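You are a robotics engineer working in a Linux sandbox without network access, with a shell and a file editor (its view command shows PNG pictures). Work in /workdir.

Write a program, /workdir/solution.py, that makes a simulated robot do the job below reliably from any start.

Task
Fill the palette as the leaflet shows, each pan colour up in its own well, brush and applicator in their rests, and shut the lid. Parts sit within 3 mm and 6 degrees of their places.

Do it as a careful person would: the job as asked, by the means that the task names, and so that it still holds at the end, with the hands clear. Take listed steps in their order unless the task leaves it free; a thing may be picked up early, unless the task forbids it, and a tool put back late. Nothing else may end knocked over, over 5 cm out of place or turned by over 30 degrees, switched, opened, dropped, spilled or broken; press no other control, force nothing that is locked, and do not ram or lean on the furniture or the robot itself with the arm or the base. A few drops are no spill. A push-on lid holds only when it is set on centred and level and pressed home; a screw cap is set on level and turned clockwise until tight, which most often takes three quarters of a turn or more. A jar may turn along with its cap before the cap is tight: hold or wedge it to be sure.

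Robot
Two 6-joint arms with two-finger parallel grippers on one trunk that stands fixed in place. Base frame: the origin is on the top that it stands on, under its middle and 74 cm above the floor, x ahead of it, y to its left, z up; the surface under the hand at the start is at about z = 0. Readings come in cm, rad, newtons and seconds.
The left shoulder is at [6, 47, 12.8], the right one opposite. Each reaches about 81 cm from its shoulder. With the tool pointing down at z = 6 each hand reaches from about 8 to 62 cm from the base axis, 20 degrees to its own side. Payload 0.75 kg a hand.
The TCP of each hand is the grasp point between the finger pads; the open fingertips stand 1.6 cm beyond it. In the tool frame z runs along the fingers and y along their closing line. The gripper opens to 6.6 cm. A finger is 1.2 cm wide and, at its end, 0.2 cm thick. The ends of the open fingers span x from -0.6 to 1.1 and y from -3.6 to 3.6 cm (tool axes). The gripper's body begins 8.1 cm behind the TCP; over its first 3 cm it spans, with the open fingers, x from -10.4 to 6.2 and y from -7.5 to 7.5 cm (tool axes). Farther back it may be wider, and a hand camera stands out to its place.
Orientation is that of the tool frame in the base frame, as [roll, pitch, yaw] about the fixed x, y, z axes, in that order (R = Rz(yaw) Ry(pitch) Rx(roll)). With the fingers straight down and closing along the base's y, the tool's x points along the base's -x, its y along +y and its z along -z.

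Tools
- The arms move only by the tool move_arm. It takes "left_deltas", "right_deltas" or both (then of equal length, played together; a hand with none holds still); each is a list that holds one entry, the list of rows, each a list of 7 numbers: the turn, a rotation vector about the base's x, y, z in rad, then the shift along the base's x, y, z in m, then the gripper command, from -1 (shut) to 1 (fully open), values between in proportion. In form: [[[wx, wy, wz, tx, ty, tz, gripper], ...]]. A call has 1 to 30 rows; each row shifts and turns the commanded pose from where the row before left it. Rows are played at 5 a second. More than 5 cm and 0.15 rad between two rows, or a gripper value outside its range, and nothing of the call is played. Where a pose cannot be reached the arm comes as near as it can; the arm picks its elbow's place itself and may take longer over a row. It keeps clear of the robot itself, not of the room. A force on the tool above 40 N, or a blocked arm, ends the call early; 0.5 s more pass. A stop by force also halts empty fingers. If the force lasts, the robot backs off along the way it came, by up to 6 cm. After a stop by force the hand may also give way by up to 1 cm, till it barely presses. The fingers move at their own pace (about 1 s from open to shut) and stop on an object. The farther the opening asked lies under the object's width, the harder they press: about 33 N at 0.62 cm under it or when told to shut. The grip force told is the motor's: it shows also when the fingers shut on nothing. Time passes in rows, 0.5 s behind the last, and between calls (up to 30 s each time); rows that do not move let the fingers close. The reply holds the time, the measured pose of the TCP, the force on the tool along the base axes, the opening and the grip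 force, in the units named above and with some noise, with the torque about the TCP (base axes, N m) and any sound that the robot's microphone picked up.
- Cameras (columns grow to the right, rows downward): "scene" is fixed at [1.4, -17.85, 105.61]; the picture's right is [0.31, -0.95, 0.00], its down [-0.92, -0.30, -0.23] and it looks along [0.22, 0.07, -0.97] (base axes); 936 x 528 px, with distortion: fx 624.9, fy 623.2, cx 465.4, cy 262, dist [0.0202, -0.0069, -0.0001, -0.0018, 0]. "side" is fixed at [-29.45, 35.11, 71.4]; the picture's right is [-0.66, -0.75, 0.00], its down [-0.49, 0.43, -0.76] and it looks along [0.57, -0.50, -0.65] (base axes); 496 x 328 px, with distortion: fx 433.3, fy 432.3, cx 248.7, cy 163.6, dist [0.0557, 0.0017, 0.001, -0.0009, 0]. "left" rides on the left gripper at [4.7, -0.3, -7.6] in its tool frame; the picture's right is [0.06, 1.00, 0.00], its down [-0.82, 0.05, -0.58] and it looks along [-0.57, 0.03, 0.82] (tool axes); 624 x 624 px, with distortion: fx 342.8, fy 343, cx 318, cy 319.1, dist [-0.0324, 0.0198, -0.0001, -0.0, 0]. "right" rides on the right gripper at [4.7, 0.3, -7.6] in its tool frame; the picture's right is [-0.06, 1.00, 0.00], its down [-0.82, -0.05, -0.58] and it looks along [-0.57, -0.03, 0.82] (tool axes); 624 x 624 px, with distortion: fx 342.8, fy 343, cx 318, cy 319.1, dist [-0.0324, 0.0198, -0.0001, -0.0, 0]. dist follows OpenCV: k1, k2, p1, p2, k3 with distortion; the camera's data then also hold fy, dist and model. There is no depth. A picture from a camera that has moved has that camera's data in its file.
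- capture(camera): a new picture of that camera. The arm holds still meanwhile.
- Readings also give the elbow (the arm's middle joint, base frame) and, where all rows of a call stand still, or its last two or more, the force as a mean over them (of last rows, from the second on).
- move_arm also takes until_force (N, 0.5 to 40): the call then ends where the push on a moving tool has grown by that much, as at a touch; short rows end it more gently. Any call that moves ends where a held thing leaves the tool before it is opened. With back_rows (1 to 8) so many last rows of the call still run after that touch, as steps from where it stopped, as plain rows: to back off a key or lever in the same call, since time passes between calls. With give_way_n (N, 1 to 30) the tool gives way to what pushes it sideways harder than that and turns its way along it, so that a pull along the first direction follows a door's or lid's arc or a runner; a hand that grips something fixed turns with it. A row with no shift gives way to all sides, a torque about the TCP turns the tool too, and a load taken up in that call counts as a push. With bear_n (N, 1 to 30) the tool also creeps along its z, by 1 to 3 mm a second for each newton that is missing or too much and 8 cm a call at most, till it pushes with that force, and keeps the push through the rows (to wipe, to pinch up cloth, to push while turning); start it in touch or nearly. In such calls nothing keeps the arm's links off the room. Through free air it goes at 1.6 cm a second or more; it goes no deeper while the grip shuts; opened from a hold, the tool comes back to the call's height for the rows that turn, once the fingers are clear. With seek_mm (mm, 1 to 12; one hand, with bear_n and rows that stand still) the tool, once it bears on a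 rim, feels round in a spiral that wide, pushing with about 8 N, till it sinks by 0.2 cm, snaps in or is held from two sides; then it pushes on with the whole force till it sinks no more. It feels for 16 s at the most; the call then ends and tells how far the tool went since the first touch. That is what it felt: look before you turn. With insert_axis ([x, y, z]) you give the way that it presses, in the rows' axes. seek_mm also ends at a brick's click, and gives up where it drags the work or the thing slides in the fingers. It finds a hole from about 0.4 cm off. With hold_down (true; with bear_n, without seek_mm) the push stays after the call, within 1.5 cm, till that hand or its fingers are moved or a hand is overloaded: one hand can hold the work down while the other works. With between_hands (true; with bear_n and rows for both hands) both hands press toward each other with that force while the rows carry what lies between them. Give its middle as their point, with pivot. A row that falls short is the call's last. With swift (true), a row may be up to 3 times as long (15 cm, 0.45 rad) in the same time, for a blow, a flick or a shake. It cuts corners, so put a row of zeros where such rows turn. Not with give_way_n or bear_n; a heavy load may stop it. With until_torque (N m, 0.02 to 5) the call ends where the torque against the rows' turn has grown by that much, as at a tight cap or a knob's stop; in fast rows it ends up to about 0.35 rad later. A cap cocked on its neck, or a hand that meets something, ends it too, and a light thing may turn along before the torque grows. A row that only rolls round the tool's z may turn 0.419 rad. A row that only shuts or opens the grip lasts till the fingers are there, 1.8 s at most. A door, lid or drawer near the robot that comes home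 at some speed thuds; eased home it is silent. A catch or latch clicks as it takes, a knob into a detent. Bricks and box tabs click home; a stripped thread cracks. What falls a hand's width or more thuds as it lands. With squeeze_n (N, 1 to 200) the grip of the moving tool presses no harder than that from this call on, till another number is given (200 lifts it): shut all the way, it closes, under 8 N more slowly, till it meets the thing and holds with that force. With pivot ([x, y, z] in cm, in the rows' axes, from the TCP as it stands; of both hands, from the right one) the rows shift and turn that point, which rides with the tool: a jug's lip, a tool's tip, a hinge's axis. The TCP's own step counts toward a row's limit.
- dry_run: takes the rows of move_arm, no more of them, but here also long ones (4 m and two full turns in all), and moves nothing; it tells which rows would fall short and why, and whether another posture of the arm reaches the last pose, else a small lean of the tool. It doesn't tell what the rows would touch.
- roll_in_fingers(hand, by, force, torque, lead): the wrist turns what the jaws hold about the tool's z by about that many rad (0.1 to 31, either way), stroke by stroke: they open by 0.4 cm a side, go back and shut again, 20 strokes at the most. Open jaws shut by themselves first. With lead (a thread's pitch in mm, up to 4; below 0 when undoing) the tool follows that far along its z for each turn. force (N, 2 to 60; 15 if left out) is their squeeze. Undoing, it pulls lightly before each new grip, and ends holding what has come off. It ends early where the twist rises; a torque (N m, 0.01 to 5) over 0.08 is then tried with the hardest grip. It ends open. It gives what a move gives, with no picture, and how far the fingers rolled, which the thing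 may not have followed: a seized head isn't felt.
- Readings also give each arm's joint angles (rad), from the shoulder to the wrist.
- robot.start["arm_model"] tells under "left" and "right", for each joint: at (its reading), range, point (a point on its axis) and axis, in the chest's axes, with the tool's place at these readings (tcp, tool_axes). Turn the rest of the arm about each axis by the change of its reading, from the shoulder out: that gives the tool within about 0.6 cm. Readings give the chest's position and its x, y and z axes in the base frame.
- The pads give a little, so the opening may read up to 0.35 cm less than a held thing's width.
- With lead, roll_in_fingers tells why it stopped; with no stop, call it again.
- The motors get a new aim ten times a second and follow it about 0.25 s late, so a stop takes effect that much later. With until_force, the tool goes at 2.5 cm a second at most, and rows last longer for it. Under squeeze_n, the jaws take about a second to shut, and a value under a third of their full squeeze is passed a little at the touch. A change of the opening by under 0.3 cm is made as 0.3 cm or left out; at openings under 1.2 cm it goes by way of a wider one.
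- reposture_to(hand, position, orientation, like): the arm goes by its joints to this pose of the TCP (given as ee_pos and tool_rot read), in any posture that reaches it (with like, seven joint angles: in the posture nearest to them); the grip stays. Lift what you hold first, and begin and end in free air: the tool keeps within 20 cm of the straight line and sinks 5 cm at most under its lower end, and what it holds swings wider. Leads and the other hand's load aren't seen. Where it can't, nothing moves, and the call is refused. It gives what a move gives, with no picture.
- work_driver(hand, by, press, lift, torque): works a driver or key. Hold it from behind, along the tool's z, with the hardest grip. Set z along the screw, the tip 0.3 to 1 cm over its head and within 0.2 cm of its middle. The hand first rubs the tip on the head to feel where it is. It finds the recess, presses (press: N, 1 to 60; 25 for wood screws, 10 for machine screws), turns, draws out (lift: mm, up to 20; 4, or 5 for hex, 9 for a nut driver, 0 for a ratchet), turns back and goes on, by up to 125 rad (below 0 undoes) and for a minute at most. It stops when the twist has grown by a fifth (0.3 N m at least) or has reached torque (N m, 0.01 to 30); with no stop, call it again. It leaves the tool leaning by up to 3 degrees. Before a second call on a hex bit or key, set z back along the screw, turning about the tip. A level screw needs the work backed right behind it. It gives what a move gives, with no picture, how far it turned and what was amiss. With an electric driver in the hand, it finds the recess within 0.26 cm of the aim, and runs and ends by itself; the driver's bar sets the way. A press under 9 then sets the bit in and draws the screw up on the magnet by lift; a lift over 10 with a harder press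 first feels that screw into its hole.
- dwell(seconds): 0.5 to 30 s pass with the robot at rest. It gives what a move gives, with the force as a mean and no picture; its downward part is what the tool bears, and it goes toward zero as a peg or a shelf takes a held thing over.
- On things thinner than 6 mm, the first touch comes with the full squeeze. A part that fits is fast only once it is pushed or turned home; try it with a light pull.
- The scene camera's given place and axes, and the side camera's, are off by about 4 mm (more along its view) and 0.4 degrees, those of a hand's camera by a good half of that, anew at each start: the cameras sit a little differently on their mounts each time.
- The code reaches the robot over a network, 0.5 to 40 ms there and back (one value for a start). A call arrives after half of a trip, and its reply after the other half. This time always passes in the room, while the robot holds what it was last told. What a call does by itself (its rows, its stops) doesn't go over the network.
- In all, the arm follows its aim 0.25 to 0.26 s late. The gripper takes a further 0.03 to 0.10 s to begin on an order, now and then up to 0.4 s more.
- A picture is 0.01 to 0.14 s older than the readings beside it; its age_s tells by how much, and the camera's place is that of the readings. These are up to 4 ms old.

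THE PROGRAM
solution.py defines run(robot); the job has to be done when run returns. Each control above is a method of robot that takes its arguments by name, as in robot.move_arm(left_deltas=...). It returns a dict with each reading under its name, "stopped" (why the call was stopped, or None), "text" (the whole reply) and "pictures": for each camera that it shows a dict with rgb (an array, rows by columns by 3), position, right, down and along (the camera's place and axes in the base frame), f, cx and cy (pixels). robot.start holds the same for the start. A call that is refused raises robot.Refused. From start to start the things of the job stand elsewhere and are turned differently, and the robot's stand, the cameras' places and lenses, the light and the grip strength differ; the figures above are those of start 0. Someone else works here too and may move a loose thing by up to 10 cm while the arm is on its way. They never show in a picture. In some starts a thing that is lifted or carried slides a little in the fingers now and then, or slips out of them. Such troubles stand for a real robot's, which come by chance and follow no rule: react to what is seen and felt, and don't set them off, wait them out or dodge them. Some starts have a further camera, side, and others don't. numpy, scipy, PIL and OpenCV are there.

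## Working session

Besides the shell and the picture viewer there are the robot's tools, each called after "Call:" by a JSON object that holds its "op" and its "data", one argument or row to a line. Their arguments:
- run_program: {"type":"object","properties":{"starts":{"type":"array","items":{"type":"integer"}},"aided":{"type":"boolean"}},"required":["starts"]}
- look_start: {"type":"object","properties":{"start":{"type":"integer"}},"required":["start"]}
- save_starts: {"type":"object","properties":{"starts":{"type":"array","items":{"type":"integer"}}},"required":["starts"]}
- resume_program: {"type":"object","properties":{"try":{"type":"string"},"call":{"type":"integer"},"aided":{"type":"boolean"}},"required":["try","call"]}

Start 0 reads:
time_s: 0.0
left_ee_pos: [35.08, 3.4, 20.9]
left_tool_rot: [3.123, -0.014, 3.134]
left_wrist_force: [1.0, -0.5, 0.3]
left_wrist_torque: [0.02, 0.0, -0.01]
left_finger_gap: 6.59
left_finger_force: 0.0
left_joint angles: [0.983, 0.738, 0.0, 0.497, 0.002, 1.932, 0.976]
left_elbow: [19.59, 26.59, 31.0]
right_ee_pos: [31.6, -34.6, 25.76]
right_tool_rot: [-3.133, -0.016, -3.14]
right_wrist_force: [-0.3, -0.7, 0.7]
right_wrist_torque: [0.02, 0.02, -0.03]
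right_finger_gap: 6.59
right_finger_force: 0.1
right_joint angles: [0.452, -0.232, 0.0, 1.724, 0.0, 1.667, 0.449]
right_elbow: [5.01, -47.5, 43.41]
chest position: [0.0, -0.0, 12.79]
chest axes: [[1.0, 0.0, 0.0], [0.0, 1.0, 0.0], [0.0, 0.0, 1.0]]
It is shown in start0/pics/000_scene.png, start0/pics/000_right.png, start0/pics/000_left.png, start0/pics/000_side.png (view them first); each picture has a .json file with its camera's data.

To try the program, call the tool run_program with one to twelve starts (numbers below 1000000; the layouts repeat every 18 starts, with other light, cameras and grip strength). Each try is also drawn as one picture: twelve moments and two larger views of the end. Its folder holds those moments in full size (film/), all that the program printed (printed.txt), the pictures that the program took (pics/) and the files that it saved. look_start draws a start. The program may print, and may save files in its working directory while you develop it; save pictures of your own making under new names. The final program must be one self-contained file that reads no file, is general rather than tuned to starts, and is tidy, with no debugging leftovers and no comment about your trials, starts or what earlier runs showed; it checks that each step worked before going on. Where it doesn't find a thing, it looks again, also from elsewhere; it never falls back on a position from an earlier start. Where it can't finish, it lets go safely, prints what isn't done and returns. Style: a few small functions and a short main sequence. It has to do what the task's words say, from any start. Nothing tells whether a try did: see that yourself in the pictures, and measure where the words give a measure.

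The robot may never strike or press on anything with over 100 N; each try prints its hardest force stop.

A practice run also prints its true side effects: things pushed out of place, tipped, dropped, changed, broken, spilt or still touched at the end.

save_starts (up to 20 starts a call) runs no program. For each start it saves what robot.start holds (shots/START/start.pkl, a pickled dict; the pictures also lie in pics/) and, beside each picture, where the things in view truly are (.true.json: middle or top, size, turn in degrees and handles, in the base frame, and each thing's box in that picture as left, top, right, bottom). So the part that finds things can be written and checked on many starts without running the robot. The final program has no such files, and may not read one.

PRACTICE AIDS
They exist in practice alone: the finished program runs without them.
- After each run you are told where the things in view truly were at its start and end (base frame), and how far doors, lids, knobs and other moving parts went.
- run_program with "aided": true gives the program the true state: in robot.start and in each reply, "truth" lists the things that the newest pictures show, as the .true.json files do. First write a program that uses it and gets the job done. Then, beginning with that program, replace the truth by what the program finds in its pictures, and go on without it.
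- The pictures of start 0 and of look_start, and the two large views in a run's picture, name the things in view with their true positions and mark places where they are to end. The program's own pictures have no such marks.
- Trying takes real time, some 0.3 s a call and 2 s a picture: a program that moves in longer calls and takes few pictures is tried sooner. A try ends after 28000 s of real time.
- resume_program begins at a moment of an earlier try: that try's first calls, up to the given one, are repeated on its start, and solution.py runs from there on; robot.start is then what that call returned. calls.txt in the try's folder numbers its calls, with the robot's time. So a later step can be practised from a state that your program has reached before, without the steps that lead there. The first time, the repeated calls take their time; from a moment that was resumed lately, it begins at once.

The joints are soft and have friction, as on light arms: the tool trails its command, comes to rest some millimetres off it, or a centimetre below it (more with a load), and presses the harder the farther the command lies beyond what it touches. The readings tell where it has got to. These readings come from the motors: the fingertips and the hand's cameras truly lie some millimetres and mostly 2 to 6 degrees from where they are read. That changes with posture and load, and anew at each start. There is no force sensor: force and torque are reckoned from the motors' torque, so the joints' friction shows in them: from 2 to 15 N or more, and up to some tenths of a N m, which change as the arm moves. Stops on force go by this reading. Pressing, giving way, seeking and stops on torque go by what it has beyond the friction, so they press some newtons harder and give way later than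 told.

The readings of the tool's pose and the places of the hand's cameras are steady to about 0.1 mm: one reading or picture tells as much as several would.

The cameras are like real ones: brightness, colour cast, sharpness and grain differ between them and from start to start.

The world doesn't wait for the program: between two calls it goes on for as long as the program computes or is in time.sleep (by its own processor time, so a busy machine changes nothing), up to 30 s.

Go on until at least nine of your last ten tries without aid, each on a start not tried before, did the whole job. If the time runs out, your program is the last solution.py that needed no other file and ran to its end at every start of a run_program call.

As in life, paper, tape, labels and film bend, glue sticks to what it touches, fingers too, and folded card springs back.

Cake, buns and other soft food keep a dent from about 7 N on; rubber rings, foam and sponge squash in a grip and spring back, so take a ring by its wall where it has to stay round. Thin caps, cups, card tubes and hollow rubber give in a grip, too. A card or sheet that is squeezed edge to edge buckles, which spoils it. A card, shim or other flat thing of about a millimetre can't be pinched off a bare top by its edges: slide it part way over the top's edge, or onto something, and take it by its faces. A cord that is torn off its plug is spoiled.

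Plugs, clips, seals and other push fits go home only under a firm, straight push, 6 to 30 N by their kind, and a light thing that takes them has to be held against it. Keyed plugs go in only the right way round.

```bash
cd /workdir; ls -laR . | head -50; cat start0/pics/*.json; nproc; free -g; python3 -V
```

```text
.:
total 16
drwxr-xr-x  4 agent agent 4096 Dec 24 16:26 .
drwxr-xr-x 22 root  root  4096 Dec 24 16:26 ..
drwxr-xr-x  2 agent agent 4096 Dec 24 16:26 pics
drwxr-xr-x  3 agent agent 4096 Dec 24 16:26 start0

./pics:
total 8
drwxr-xr-x 2 agent agent 4096 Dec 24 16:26 .
drwxr-xr-x 4 agent agent 4096 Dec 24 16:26 ..

./start0:
total 12
drwxr-xr-x 3 agent agent 4096 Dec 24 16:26 .
drwxr-xr-x 4 agent agent 4096 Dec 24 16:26 ..
drwxr-xr-x 2 agent agent 4096 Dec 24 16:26 pics

./start0/pics:
total 1896
drwxr-xr-x 2 agent agent   4096 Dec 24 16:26 .
drwxr-xr-x 3 agent agent   4096 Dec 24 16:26 ..
-rw-r--r-- 1 agent agent    269 Jan  1  1970 000_left.json
-rw-r--r-- 1 agent agent 460311 Jan  1  1970 000_left.png
-rw-r--r-- 1 agent agent    275 Jan  1  1970 000_right.json
-rw-r--r-- 1 agent agent 456050 Jan  1  1970 000_right.png
-rw-r--r-- 1 agent agent    274 Jan  1  1970 000_scene.json
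-rw-r--r-- 1 agent agent 721791 Jan  1  1970 000_scene.png
-rw-r--r-- 1 agent agent    271 Jan  1  1970 000_side.json
-rw-r--r-- 1 agent agent 267893 Jan  1  1970 000_side.png
{"position": [30.45, 3.0, 28.46], "right": [-0.0524, 0.9984, 0.0202], "down": [0.825, 0.0319, 0.5642], "along": [0.5627, 0.0462, -0.8254], "f": 342.8, "cx": 318.0, "cy": 319.1, "fy": 343.0, "dist": [-0.0324, 0.0198, -0.0001, -0.0, 0], "model": "radial", "age_s": 0.041}{"position": [27.02, -34.24, 33.32], "right": [0.0579, 0.9983, -0.0096], "down": [0.8255, -0.0426, 0.5627], "along": [0.5614, -0.0405, -0.8266], "f": 342.8, "cx": 318.0, "cy": 319.1, "fy": 343.0, "dist": [-0.0324, 0.0198, -0.0001, -0.0, 0], "model": "radial", "age_s": 0.028}{"position": [1.4, -17.85, 105.61], "right": [0.3137, -0.9495, 0.0], "down": [-0.9234, -0.305, -0.2331], "along": [0.2213, 0.0731, -0.9724], "f": 624.9, "cx": 465.4, "cy": 262.0, "fy": 623.2, "dist": [0.0202, -0.0069, -0.0001, -0.0018, 0], "model": "radial", "age_s": 0.019}{"position": [-29.45, 35.11, 71.4], "right": [-0.6562, -0.7546, 0.0], "down": [-0.4905, 0.4266, -0.7599], "along": [0.5734, -0.4987, -0.65], "f": 433.3, "cx": 248.7, "cy": 163.6, "fy": 432.3, "dist": [0.0557, 0.0017, 0.001, -0.0009, 0], "model": "radial", "age_s": 0.018}2
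               total        used        free      shared  buff/cache   available
Mem:               3           0           3           0           0           3
Swap:              0           0           0
Python 3.13.15
```

View /workdir/start0/pics/000_scene.png

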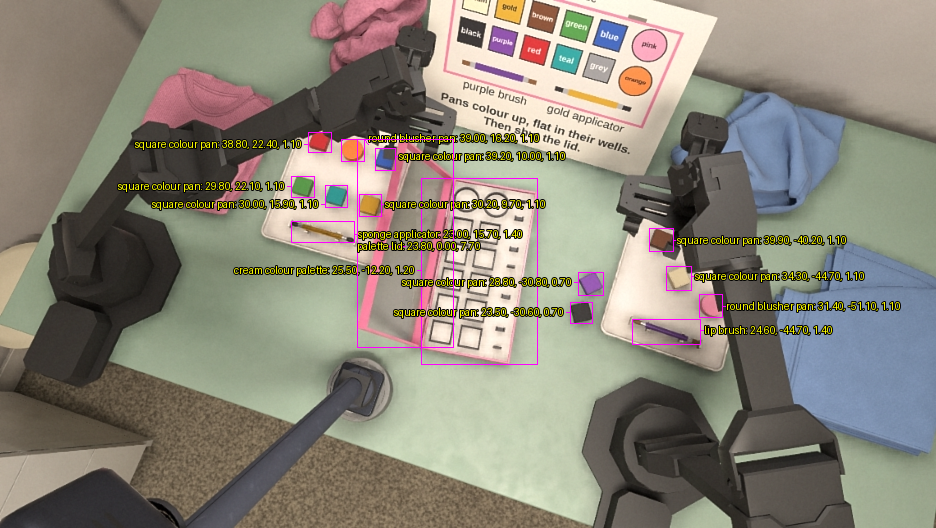

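View /workdir/start0/pics/000_right.png

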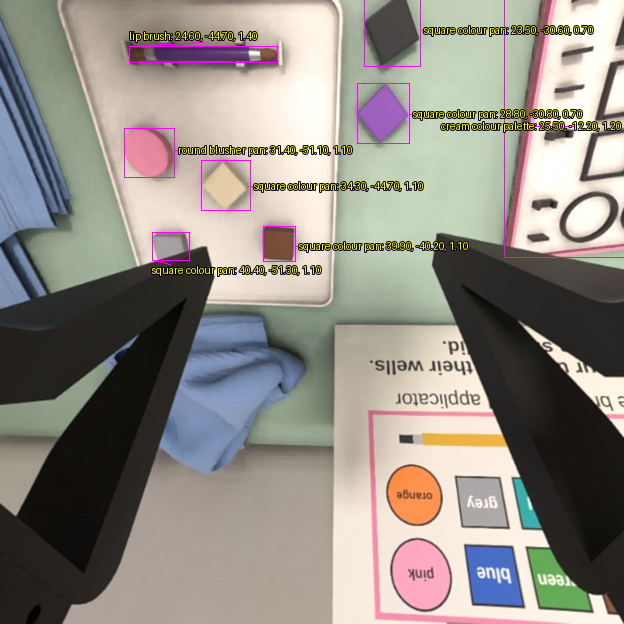

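View /workdir/start0/pics/000_left.png

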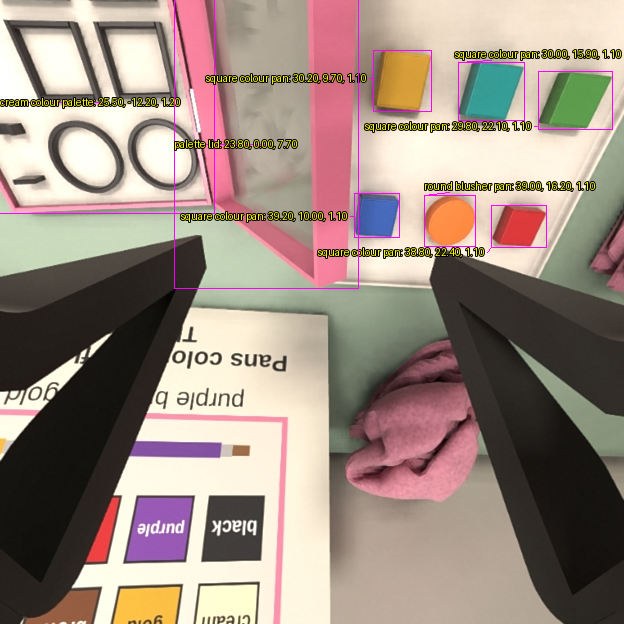

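View /workdir/start0/pics/000_side.png

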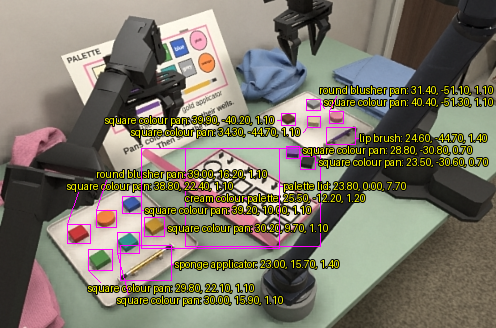

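Call:
{"op": "save_starts", "data": {
  "starts": [0,1,2,3,4,5,6,7,8,9,10,11,12,13,14,15,16,17]
}}

```text
shots/0: start.pkl, pics/000_scene.true.json, pics/000_right.true.json, pics/000_left.true.json, pics/000_side.true.json
shots/1: start.pkl, pics/000_scene.true.json, pics/000_right.true.json, pics/000_left.true.json, pics/000_side.true.json
shots/2: start.pkl, pics/000_scene.true.json, pics/000_right.true.json, pics/000_left.true.json, pics/000_side.true.json
shots/3: start.pkl, pics/000_scene.true.json, pics/000_right.true.json, pics/000_left.true.json, pics/000_side.true.json
shots/4: start.pkl, pics/000_scene.true.json, pics/000_right.true.json, pics/000_left.true.json, pics/000_side.true.json
shots/5: start.pkl, pics/000_scene.true.json, pics/000_right.true.json, pics/000_left.true.json, pics/000_side.true.json
shots/6: start.pkl, pics/000_scene.true.json, pics/000_right.true.json, pics/000_left.true.json, pics/000_side.true.json
shots/7: start.pkl, pics/000_scene.true.json, pics/000_right.true.json, pics/000_left.true.json, pics/000_side.true.json
shots/8: start.pkl, pics/000_scene.true.json, pics/000_right.true.json, pics/000_left.true.json, pics/000_side.true.json
shots/9: start.pkl, pics/000_scene.true.json, pics/000_right.true.json, pics/000_left.true.json, pics/000_side.true.json
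shots/10: start.pkl, pics/000_scene.true.json, pics/000_right.true.json, pics/000_left.true.json, pics/000_side.true.json
shots/11: start.pkl, pics/000_scene.true.json, pics/000_right.true.json, pics/000_left.true.json, pics/000_side.true.json
shots/12: start.pkl, pics/000_scene.true.json, pics/000_right.true.json, pics/000_left.true.json, pics/000_side.true.json
shots/13: start.pkl, pics/000_scene.true.json, pics/000_right.true.json, pics/000_left.true.json, pics/000_side.true.json
shots/14: start.pkl, pics/000_scene.true.json, pics/000_right.true.json, pics/000_left.true.json, pics/000_side.true.json
shots/15: start.pkl, pics/000_scene.true.json, pics/000_right.true.json, pics/000_left.true.json, pics/000_side.true.json
shots/16: start.pkl, pics/000_scene.true.json, pics/000_right.true.json, pics/000_left.true.json, pics/000_side.true.json
shots/17: start.pkl, pics/000_scene.true.json, pics/000_right.true.json, pics/000_left.true.json, pics/000_side.true.json
```

```bash
cd /workdir; ls shots/0 shots/0/pics; cat shots/0/pics/000_scene.true.json; echo; python3 -c "
import pickle
d=pickle.load(open('shots/0/start.pkl','rb'))
for k,v in d.items():
    if k=='pictures':
        for c,p in v.items():
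            print(c,{kk:(vv if kk!='rgb' else vv.shape) for kk,vv in p.items()})
    else: print(k,repr(v))
"; pip list 2>/dev/null
```

```text
shots/0:
pics
start.pkl

shots/0/pics:
000_left.json
000_left.png
000_left.true.json
000_right.json
000_right.png
000_right.true.json
000_scene.json
000_scene.png
000_scene.true.json
000_side.json
000_side.png
000_side.true.json
{"time_s": 0.0, "things": [{"name": "cream colour palette", "centre": [25.5, -12.2, 1.2], "size": [30.4, 14.8, 2.3], "yaw": 8.0, "tilt": 0, "foot_top_z": [0.0, 2.3], "box": [421, 178, 537, 364]}, {"name": "square colour pan", "centre": [34.3, -44.7, 1.1], "size": [3.0, 3.0, 1.4], "yaw": 129.0, "tilt": 0, "foot_top_z": [0.4, 1.8], "box": [666, 266, 691, 290]}, {"name": "square colour pan", "centre": [30.2, 9.7, 1.1], "size": [3.0, 3.0, 1.4], "yaw": -88.0, "tilt": 0, "foot_top_z": [0.4, 1.8], "box": [359, 194, 381, 216]}, {"name": "square colour pan", "centre": [39.9, -40.2, 1.1], "size": [3.0, 3.0, 1.4], "yaw": -5.0, "tilt": 0, "foot_top_z": [0.4, 1.8], "box": [649, 228, 673, 251]}, {"name": "square colour pan", "centre": [29.8, 22.1, 1.1], "size": [3.0, 3.0, 1.4], "yaw": -88.0, "tilt": 0, "foot_top_z": [0.4, 1.8], "box": [291, 176, 314, 197]}, {"name": "square colour pan", "centre": [39.2, 10.0, 1.1], "size": [3.0, 3.0, 1.4], "yaw": -88.0, "tilt": 0, "foot_top_z": [0.4, 1.8], "box": [375, 148, 395, 170]}, {"name": "square colour pan", "centre": [23.5, -30.6, 0.7], "size": [3.0, 3.0, 1.4], "yaw": 30.0, "tilt": 0, "foot_top_z": [0.0, 1.4], "box": [570, 302, 592, 323]}, {"name": "square colour pan", "centre": [28.8, -30.8, 0.7], "size": [3.0, 3.0, 1.4], "yaw": -47.0, "tilt": 0, "foot_top_z": [0.0, 1.4], "box": [578, 272, 603, 295]}, {"name": "square colour pan", "centre": [38.8, 22.4, 1.1], "size": [3.0, 3.0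, 1.4], "yaw": -88.0, "tilt": 0, "foot_top_z": [0.4, 1.8], "box": [308, 132, 331, 152]}, {"name": "square colour pan", "centre": [30.0, 15.9, 1.1], "size": [3.0, 3.0, 1.4], "yaw": -88.0, "tilt": 0, "foot_top_z": [0.4, 1.8], "box": [325, 185, 347, 207]}, {"name": "square colour pan", "centre": [40.4, -51.3, 1.1], "size": [3.0, 3.0, 1.4], "yaw": -91.0, "tilt": 0, "foot_top_z": [0.4, 1.8]}, {"name": "round blusher pan", "centre": [31.4, -51.1, 1.1], "size": [3.8, 3.8, 1.4], "yaw": -91.0, "tilt": 0, "foot_top_z": [0.4, 1.8], "box": [699, 294, 722, 317]}, {"name": "round blusher pan", "centre": [39.0, 16.2, 1.1], "size": [3.8, 3.8, 1.4], "yaw": -88.0, "tilt": 0, "foot_top_z": [0.4, 1.8], "box": [341, 139, 364, 161]}, {"name": "lip brush", "centre": [24.6, -44.7, 1.4], "size": [11.2, 0.9, 0.9], "yaw": -91.0, "tilt": 9, "foot_top_z": [0.9, 2.0], "box": [632, 319, 700, 344]}, {"name": "sponge applicator", "centre": [23.0, 15.7, 1.4], "size": [11.2, 0.9, 0.9], "yaw": -88.0, "tilt": 9, "foot_top_z": [0.9, 2.0], "box": [291, 221, 354, 242]}, {"name": "palette lid", "centre": [23.8, 0.0, 7.7], "handles": [[23.3, 3.7, 14.7]], "moves": "turns", "axis": [-0.99, -0.14, 0.0], "pivot": [24.4, -4.7, 1.6], "now": 118.7, "shut_open": [0.0, 120.0], "box": [357, 139, 453, 347]}]}
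stopped None
text 'time_s: 0.0\nleft_ee_pos: [35.08, 3.4, 20.9]\nleft_tool_rot: [3.123, -0.014, 3.134]\nleft_wrist_force: [1.0, -0.5, 0.3]\nleft_wrist_torque: [0.02, 0.0, -0.01]\nleft_finger_gap: 6.59\nleft_finger_force: 0.0\nleft_joint angles: [0.983, 0.738, 0.0, 0.497, 0.002, 1.932, 0.976]\nleft_elbow: [19.59, 26.59, 31.0]\nright_ee_pos: [31.6, -34.6, 25.76]\nright_tool_rot: [-3.133, -0.016, -3.14]\nright_wrist_force: [-0.3, -0.7, 0.7]\nright_wrist_torque: [0.02, 0.02, -0.03]\nright_finger_gap: 6.59\nright_finger_force: 0.1\nright_joint angles: [0.452, -0.232, 0.0, 1.724, 0.0, 1.667, 0.449]\nright_elbow: [5.01, -47.5, 43.41]\nchest position: [0.0, -0.0, 12.79]\nchest axes: [[1.0, 0.0, 0.0], [0.0, 1.0, 0.0], [0.0, 0.0, 1.0]]'
time_s 0.0
left_ee_pos [35.08, 3.4, 20.9]
left_tool_rot [3.123, -0.014, 3.134]
left_wrist_force [1.0, -0.5, 0.3]
left_wrist_torque [0.02, 0.0, -0.01]
left_finger_gap 6.59
left_finger_force 0.0
left_joint angles [0.983, 0.738, 0.0, 0.497, 0.002, 1.932, 0.976]
left_elbow [19.59, 26.59, 31.0]
right_ee_pos [31.6, -34.6, 25.76]
right_tool_rot [-3.133, -0.016, -3.14]
right_wrist_force [-0.3, -0.7, 0.7]
right_wrist_torque [0.02, 0.02, -0.03]
right_finger_gap 6.59
right_finger_force 0.1
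right_joint angles [0.452, -0.232, 0.0, 1.724, 0.0, 1.667, 0.449]
right_elbow [5.01, -47.5, 43.41]
chest position [0.0, -0.0, 12.79]
chest axes [[1.0, 0.0, 0.0], [0.0, 1.0, 0.0], [0.0, 0.0, 1.0]]
scene {'position': array([  1.4 , -17.85, 105.61]), 'right': array([ 0.3137, -0.9495,  0.    ]), 'down': array([-0.9234, -0.305 , -0.2331]), 'along': array([ 0.2213,  0.0731, -0.9724]), 'f': 624.9, 'cx': 465.4, 'cy': 262.0, 'fy': 623.2, 'dist': array([ 0.0202, -0.0069, -0.0001, -0.0018,  0.    ]), 'model': 'radial', 'age_s': 0.019, 'rgb': (528, 936, 3)}
right {'position': array([ 27.02, -34.24,  33.32]), 'right': array([ 0.0579,  0.9983, -0.0096]), 'down': array([ 0.8255, -0.0426,  0.5627]), 'along': array([ 0.5614, -0.0405, -0.8266]), 'f': 342.8, 'cx': 318.0, 'cy': 319.1, 'fy': 343.0, 'dist': array([-0.0324,  0.0198, -0.0001, -0.    ,  0.    ]), 'model': 'radial', 'age_s': 0.028, 'rgb': (624, 624, 3)}
left {'position': array([30.45,  3.  , 28.46]), 'right': array([-0.0524,  0.9984,  0.0202]), 'down': array([0.825 , 0.0319, 0.5642]), 'along': array([ 0.5627,  0.0462, -0.8254]), 'f': 342.8, 'cx': 318.0, 'cy': 319.1, 'fy': 343.0, 'dist': array([-0.0324,  0.0198, -0.0001, -0.    ,  0.    ]), 'model': 'radial', 'age_s': 0.041, 'rgb': (624, 624, 3)}
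side {'position': array([-29.45,  35.11,  71.4 ]), 'right': array([-0.6562, -0.7546,  0.    ]), 'down': array([-0.4905,  0.4266, -0.7599]), 'along': array([ 0.5734, -0.4987, -0.65  ]), 'f': 433.3, 'cx': 248.7, 'cy': 163.6, 'fy': 432.3, 'dist': array([ 0.0557,  0.0017,  0.001 , -0.0009,  0.    ]), 'model': 'radial', 'age_s': 0.018, 'rgb': (328, 496, 3)}
arm_model {'left': {'at': [0.98245, 0.73758, 0.0, 0.49724, 0.00105, 1.93121, 0.97477], 'range': [[-3.05433, 3.05433], [-1.81514, 1.22173], [0.0, 0.0], [0.03491, 3.10669], [-3.05433, 3.05433], [-1.8326, 2.19911], [-3.05433, 3.05433]], 'point': [[6.0, 47.0, -4.8], [6.0, 47.0, 0.0], [6.0, 47.0, 0.0], [19.64, 26.55, 18.2], [30.12, 10.84, 24.8], [35.36, 2.99, 28.09], [35.21, 3.2, 17.62]], 'axis': [[0.0, 0.0, -1.0], [0.8319, 0.5549, 0.0], [0.0, 0.0, 0.0], [0.8319, 0.5549, 0.0], [-0.5239, 0.7854, -0.3297], [0.8321, 0.5546, -0.0011], [0.0145, -0.0198, 0.9997]], 'slides': [False, False, False, False, False, False, False], 'tcp': [35.08, 3.39, 8.13], 'tool_axes': [[-0.9999, 0.0071, 0.0138], [0.0074, 0.9998, 0.0197], [-0.0137, 0.0198, -0.9997]]}, 'right': {'at': [0.45187, -0.23248, 0.0, 1.72491, -0.00017, 1.66696, 0.44907], 'range': [[-3.05433, 3.05433], [-1.81514, 1.22173], [0.0, 0.0], [0.03491, 3.10669], [-3.05433, 3.05433], [-1.8326, 2.19911], [-3.05433, 3.05433]], 'point': [[6.0, -47.0, -4.8], [6.0, -47.0, 0.0], [6.0, -47.0, 0.0], [4.99, -47.49, 30.57], [22.93, -38.78, 32.13], [31.9, -34.43, 32.92], [31.73, -34.51, 22.45]], 'axis': [[0.0, 0.0, 1.0], [-0.4366, 0.8996, 0.0], [0.0, 0.0, 0.0], [-0.4366, 0.8996, 0.0], [0.8969, 0.4353, 0.0783], [-0.4366, 0.8996, -0.0002], [-0.0158, -0.0079, -0.9998]], 'slides': [False, False, False, False, False, False, False], 'tcp': [31.59, -34.59, 12.95], 'tool_axes': [[-0.9999, -0.0018, 0.0151], [-0.002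, 1.0, -0.0079], [-0.015, -0.0079, -0.9999]]}}
```

```bash
cd /workdir; python3 -c "
import pickle,json,numpy as np,cv2
ims=[]
for s in range(18):
    d=pickle.load(open(f'shots/{s}/start.pkl','rb'))
    p=d['pictures']
    print(s,list(p), p['scene']['rgb'].shape, p['scene']['position'],p['scene']['along'],p['scene']['f'],p['left']['rgb'].shape,p['left']['f'],d['left_ee_pos'],d['right_ee_pos'],d['chest position'])
    im=p['scene']['rgb'][:,:,::-1].copy()
    cv2.putText(im,str(s),(10,40),0,1.2,(0,0,255),3)
    ims.append(cv2.resize(im,(936,528)))
for k in range(3):
    a=ims[6*k:6*k+6]
    cv2.imwrite(f'/tmp/m{k}.png',np.vstack([np.hstack(a[0:2]),np.hstack(a[2:4]),np.hstack(a[4:6])]))
import scipy,PIL
print(np.__version__,cv2.__version__,scipy.__version__,PIL.__version__)
"
```

```text
0 ['scene', 'right', 'left', 'side'] (528, 936, 3) [  1.4  -17.85 105.61] [ 0.2213  0.0731 -0.9724] 624.9 (624, 624, 3) 342.8 [35.08, 3.4, 20.9] [31.6, -34.6, 25.76] [0.0, -0.0, 12.79]
1 ['scene', 'right', 'left', 'side'] (528, 936, 3) [ -3.88 -20.76 101.83] [ 0.3319  0.0736 -0.9404] 709.4 (624, 624, 3) 342.8 [28.74, -0.9, 20.93] [32.54, -33.41, 30.48] [0.01, 0.01, 12.8]
2 ['scene', 'right', 'left', 'side'] (528, 936, 3) [ 59.21 -14.77 100.37] [-0.3744  0.0691 -0.9247] 610.0 (624, 624, 3) 342.8 [28.11, 6.57, 26.54] [34.53, -23.42, 21.22] [0.0, -0.0, 12.8]
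3 ['scene', 'right', 'left', 'side'] (528, 936, 3) [ 48.34 -21.1  140.33] [-0.1869  0.069  -0.98  ] 709.4 (624, 624, 3) 342.8 [28.72, -0.06, 20.93] [31.63, -27.43, 30.35] [0.02, 0.02, 12.82]
4 ['scene', 'right', 'left', 'side'] (528, 936, 3) [ 47.93   5.71 101.57] [-0.2397 -0.1712 -0.9556] 592.2 (624, 624, 3) 342.8 [28.73, 1.06, 20.82] [38.67, -34.02, 26.29] [-0.0, 0.01, 12.8]
5 ['scene', 'right', 'left', 'side'] (528, 936, 3) [ -3.95 -20.2  101.95] [ 0.3433  0.0865 -0.9352] 709.4 (624, 624, 3) 342.8 [28.72, 0.88, 20.96] [38.62, -39.01, 27.95] [-0.01, 0.02, 12.8]
6 ['scene', 'right', 'left', 'side'] (528, 936, 3) [  5.37  -4.62 105.16] [ 0.224  -0.0783 -0.9714] 634.4 (624, 624, 3) 342.8 [28.7, 0.74, 20.94] [30.8, -28.34, 33.58] [0.0, -0.02, 12.8]
7 ['scene', 'right', 'left', 'side'] (528, 936, 3) [-13.5   -0.43 133.05] [ 0.3251 -0.0978 -0.9406] 709.4 (624, 624, 3) 342.8 [28.76, -0.83, 20.89] [35.86, -39.1, 25.14] [0.01, -0.01, 12.79]
8 ['scene', 'right', 'left', 'side'] (528, 936, 3) [ 32.93   5.28 104.63] [-0.1058 -0.1759 -0.9787] 510.7 (624, 624, 3) 342.8 [28.72, 0.55, 20.98] [40.42, -38.07, 25.56] [0.0, 0.01, 12.81]
9 ['scene', 'right', 'left', 'side'] (528, 936, 3) [ 33.95 -34.43 139.69] [-0.0194  0.1464 -0.989 ] 699.4 (624, 624, 3) 342.8 [35.1, 2.88, 20.96] [29.89, -29.25, 26.81] [0.0, 0.0, 12.79]
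10 ['scene', 'right', 'left', 'side'] (528, 936, 3) [ -7.79 -22.14 102.61] [ 0.3105  0.0922 -0.9461] 629.7 (624, 624, 3) 342.8 [35.05, 3.27, 20.84] [34.69, -37.05, 32.0] [-0.02, -0.02, 12.81]
11 ['scene', 'right', 'left', 'side'] (528, 936, 3) [ 53.68  29.93 132.59] [-0.1935 -0.2383 -0.9517] 709.4 (624, 624, 3) 342.8 [33.85, 9.82, 21.07] [29.31, -19.72, 25.9] [0.0, -0.01, 12.78]
12 ['scene', 'right', 'left', 'side'] (528, 936, 3) [ 50.99  -6.77 102.91] [-0.2292 -0.0593 -0.9716] 709.4 (624, 624, 3) 342.8 [28.7, 1.83, 20.88] [30.05, -29.12, 27.75] [-0.02, -0.01, 12.8]
13 ['scene', 'right', 'left', 'side'] (528, 936, 3) [ -7.43 -21.18  98.7 ] [ 0.3877  0.1127 -0.9149] 709.4 (624, 624, 3) 342.8 [28.7, 0.58, 20.99] [42.06, -35.57, 21.22] [0.0, -0.01, 12.79]
14 ['scene', 'right', 'left', 'side'] (528, 936, 3) [  3.25 -11.4  104.37] [ 0.2479 -0.0444 -0.9678] 705.3 (624, 624, 3) 342.8 [28.68, 1.01, 20.92] [38.83, -41.27, 25.11] [0.02, 0.0, 12.81]
15 ['scene', 'right', 'left', 'side'] (528, 936, 3) [ -6.34  10.84 111.04] [ 0.3654 -0.1247 -0.9224] 709.4 (624, 624, 3) 342.8 [39.48, 46.97, 20.25] [28.67, -30.56, 33.18] [0.01, 0.01, 12.8]
16 ['scene', 'right', 'left', 'side'] (528, 936, 3) [ 51.33   2.42 101.81] [-0.2596 -0.1688 -0.9508] 621.1 (624, 624, 3) 342.8 [28.7, 0.79, 20.93] [27.39, -22.51, 32.26] [0.01, 0.01, 12.8]
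17 ['scene', 'right', 'left', 'side'] (528, 936, 3) [  1.4   23.45 110.84] [ 0.3237 -0.2381 -0.9157] 609.5 (624, 624, 3) 342.8 [39.47, 47.16, 22.68] [28.25, -34.97, 23.38] [0.0, -0.0, 12.82]
2.3.5 4.12.0 1.16.1 12.3.0
```

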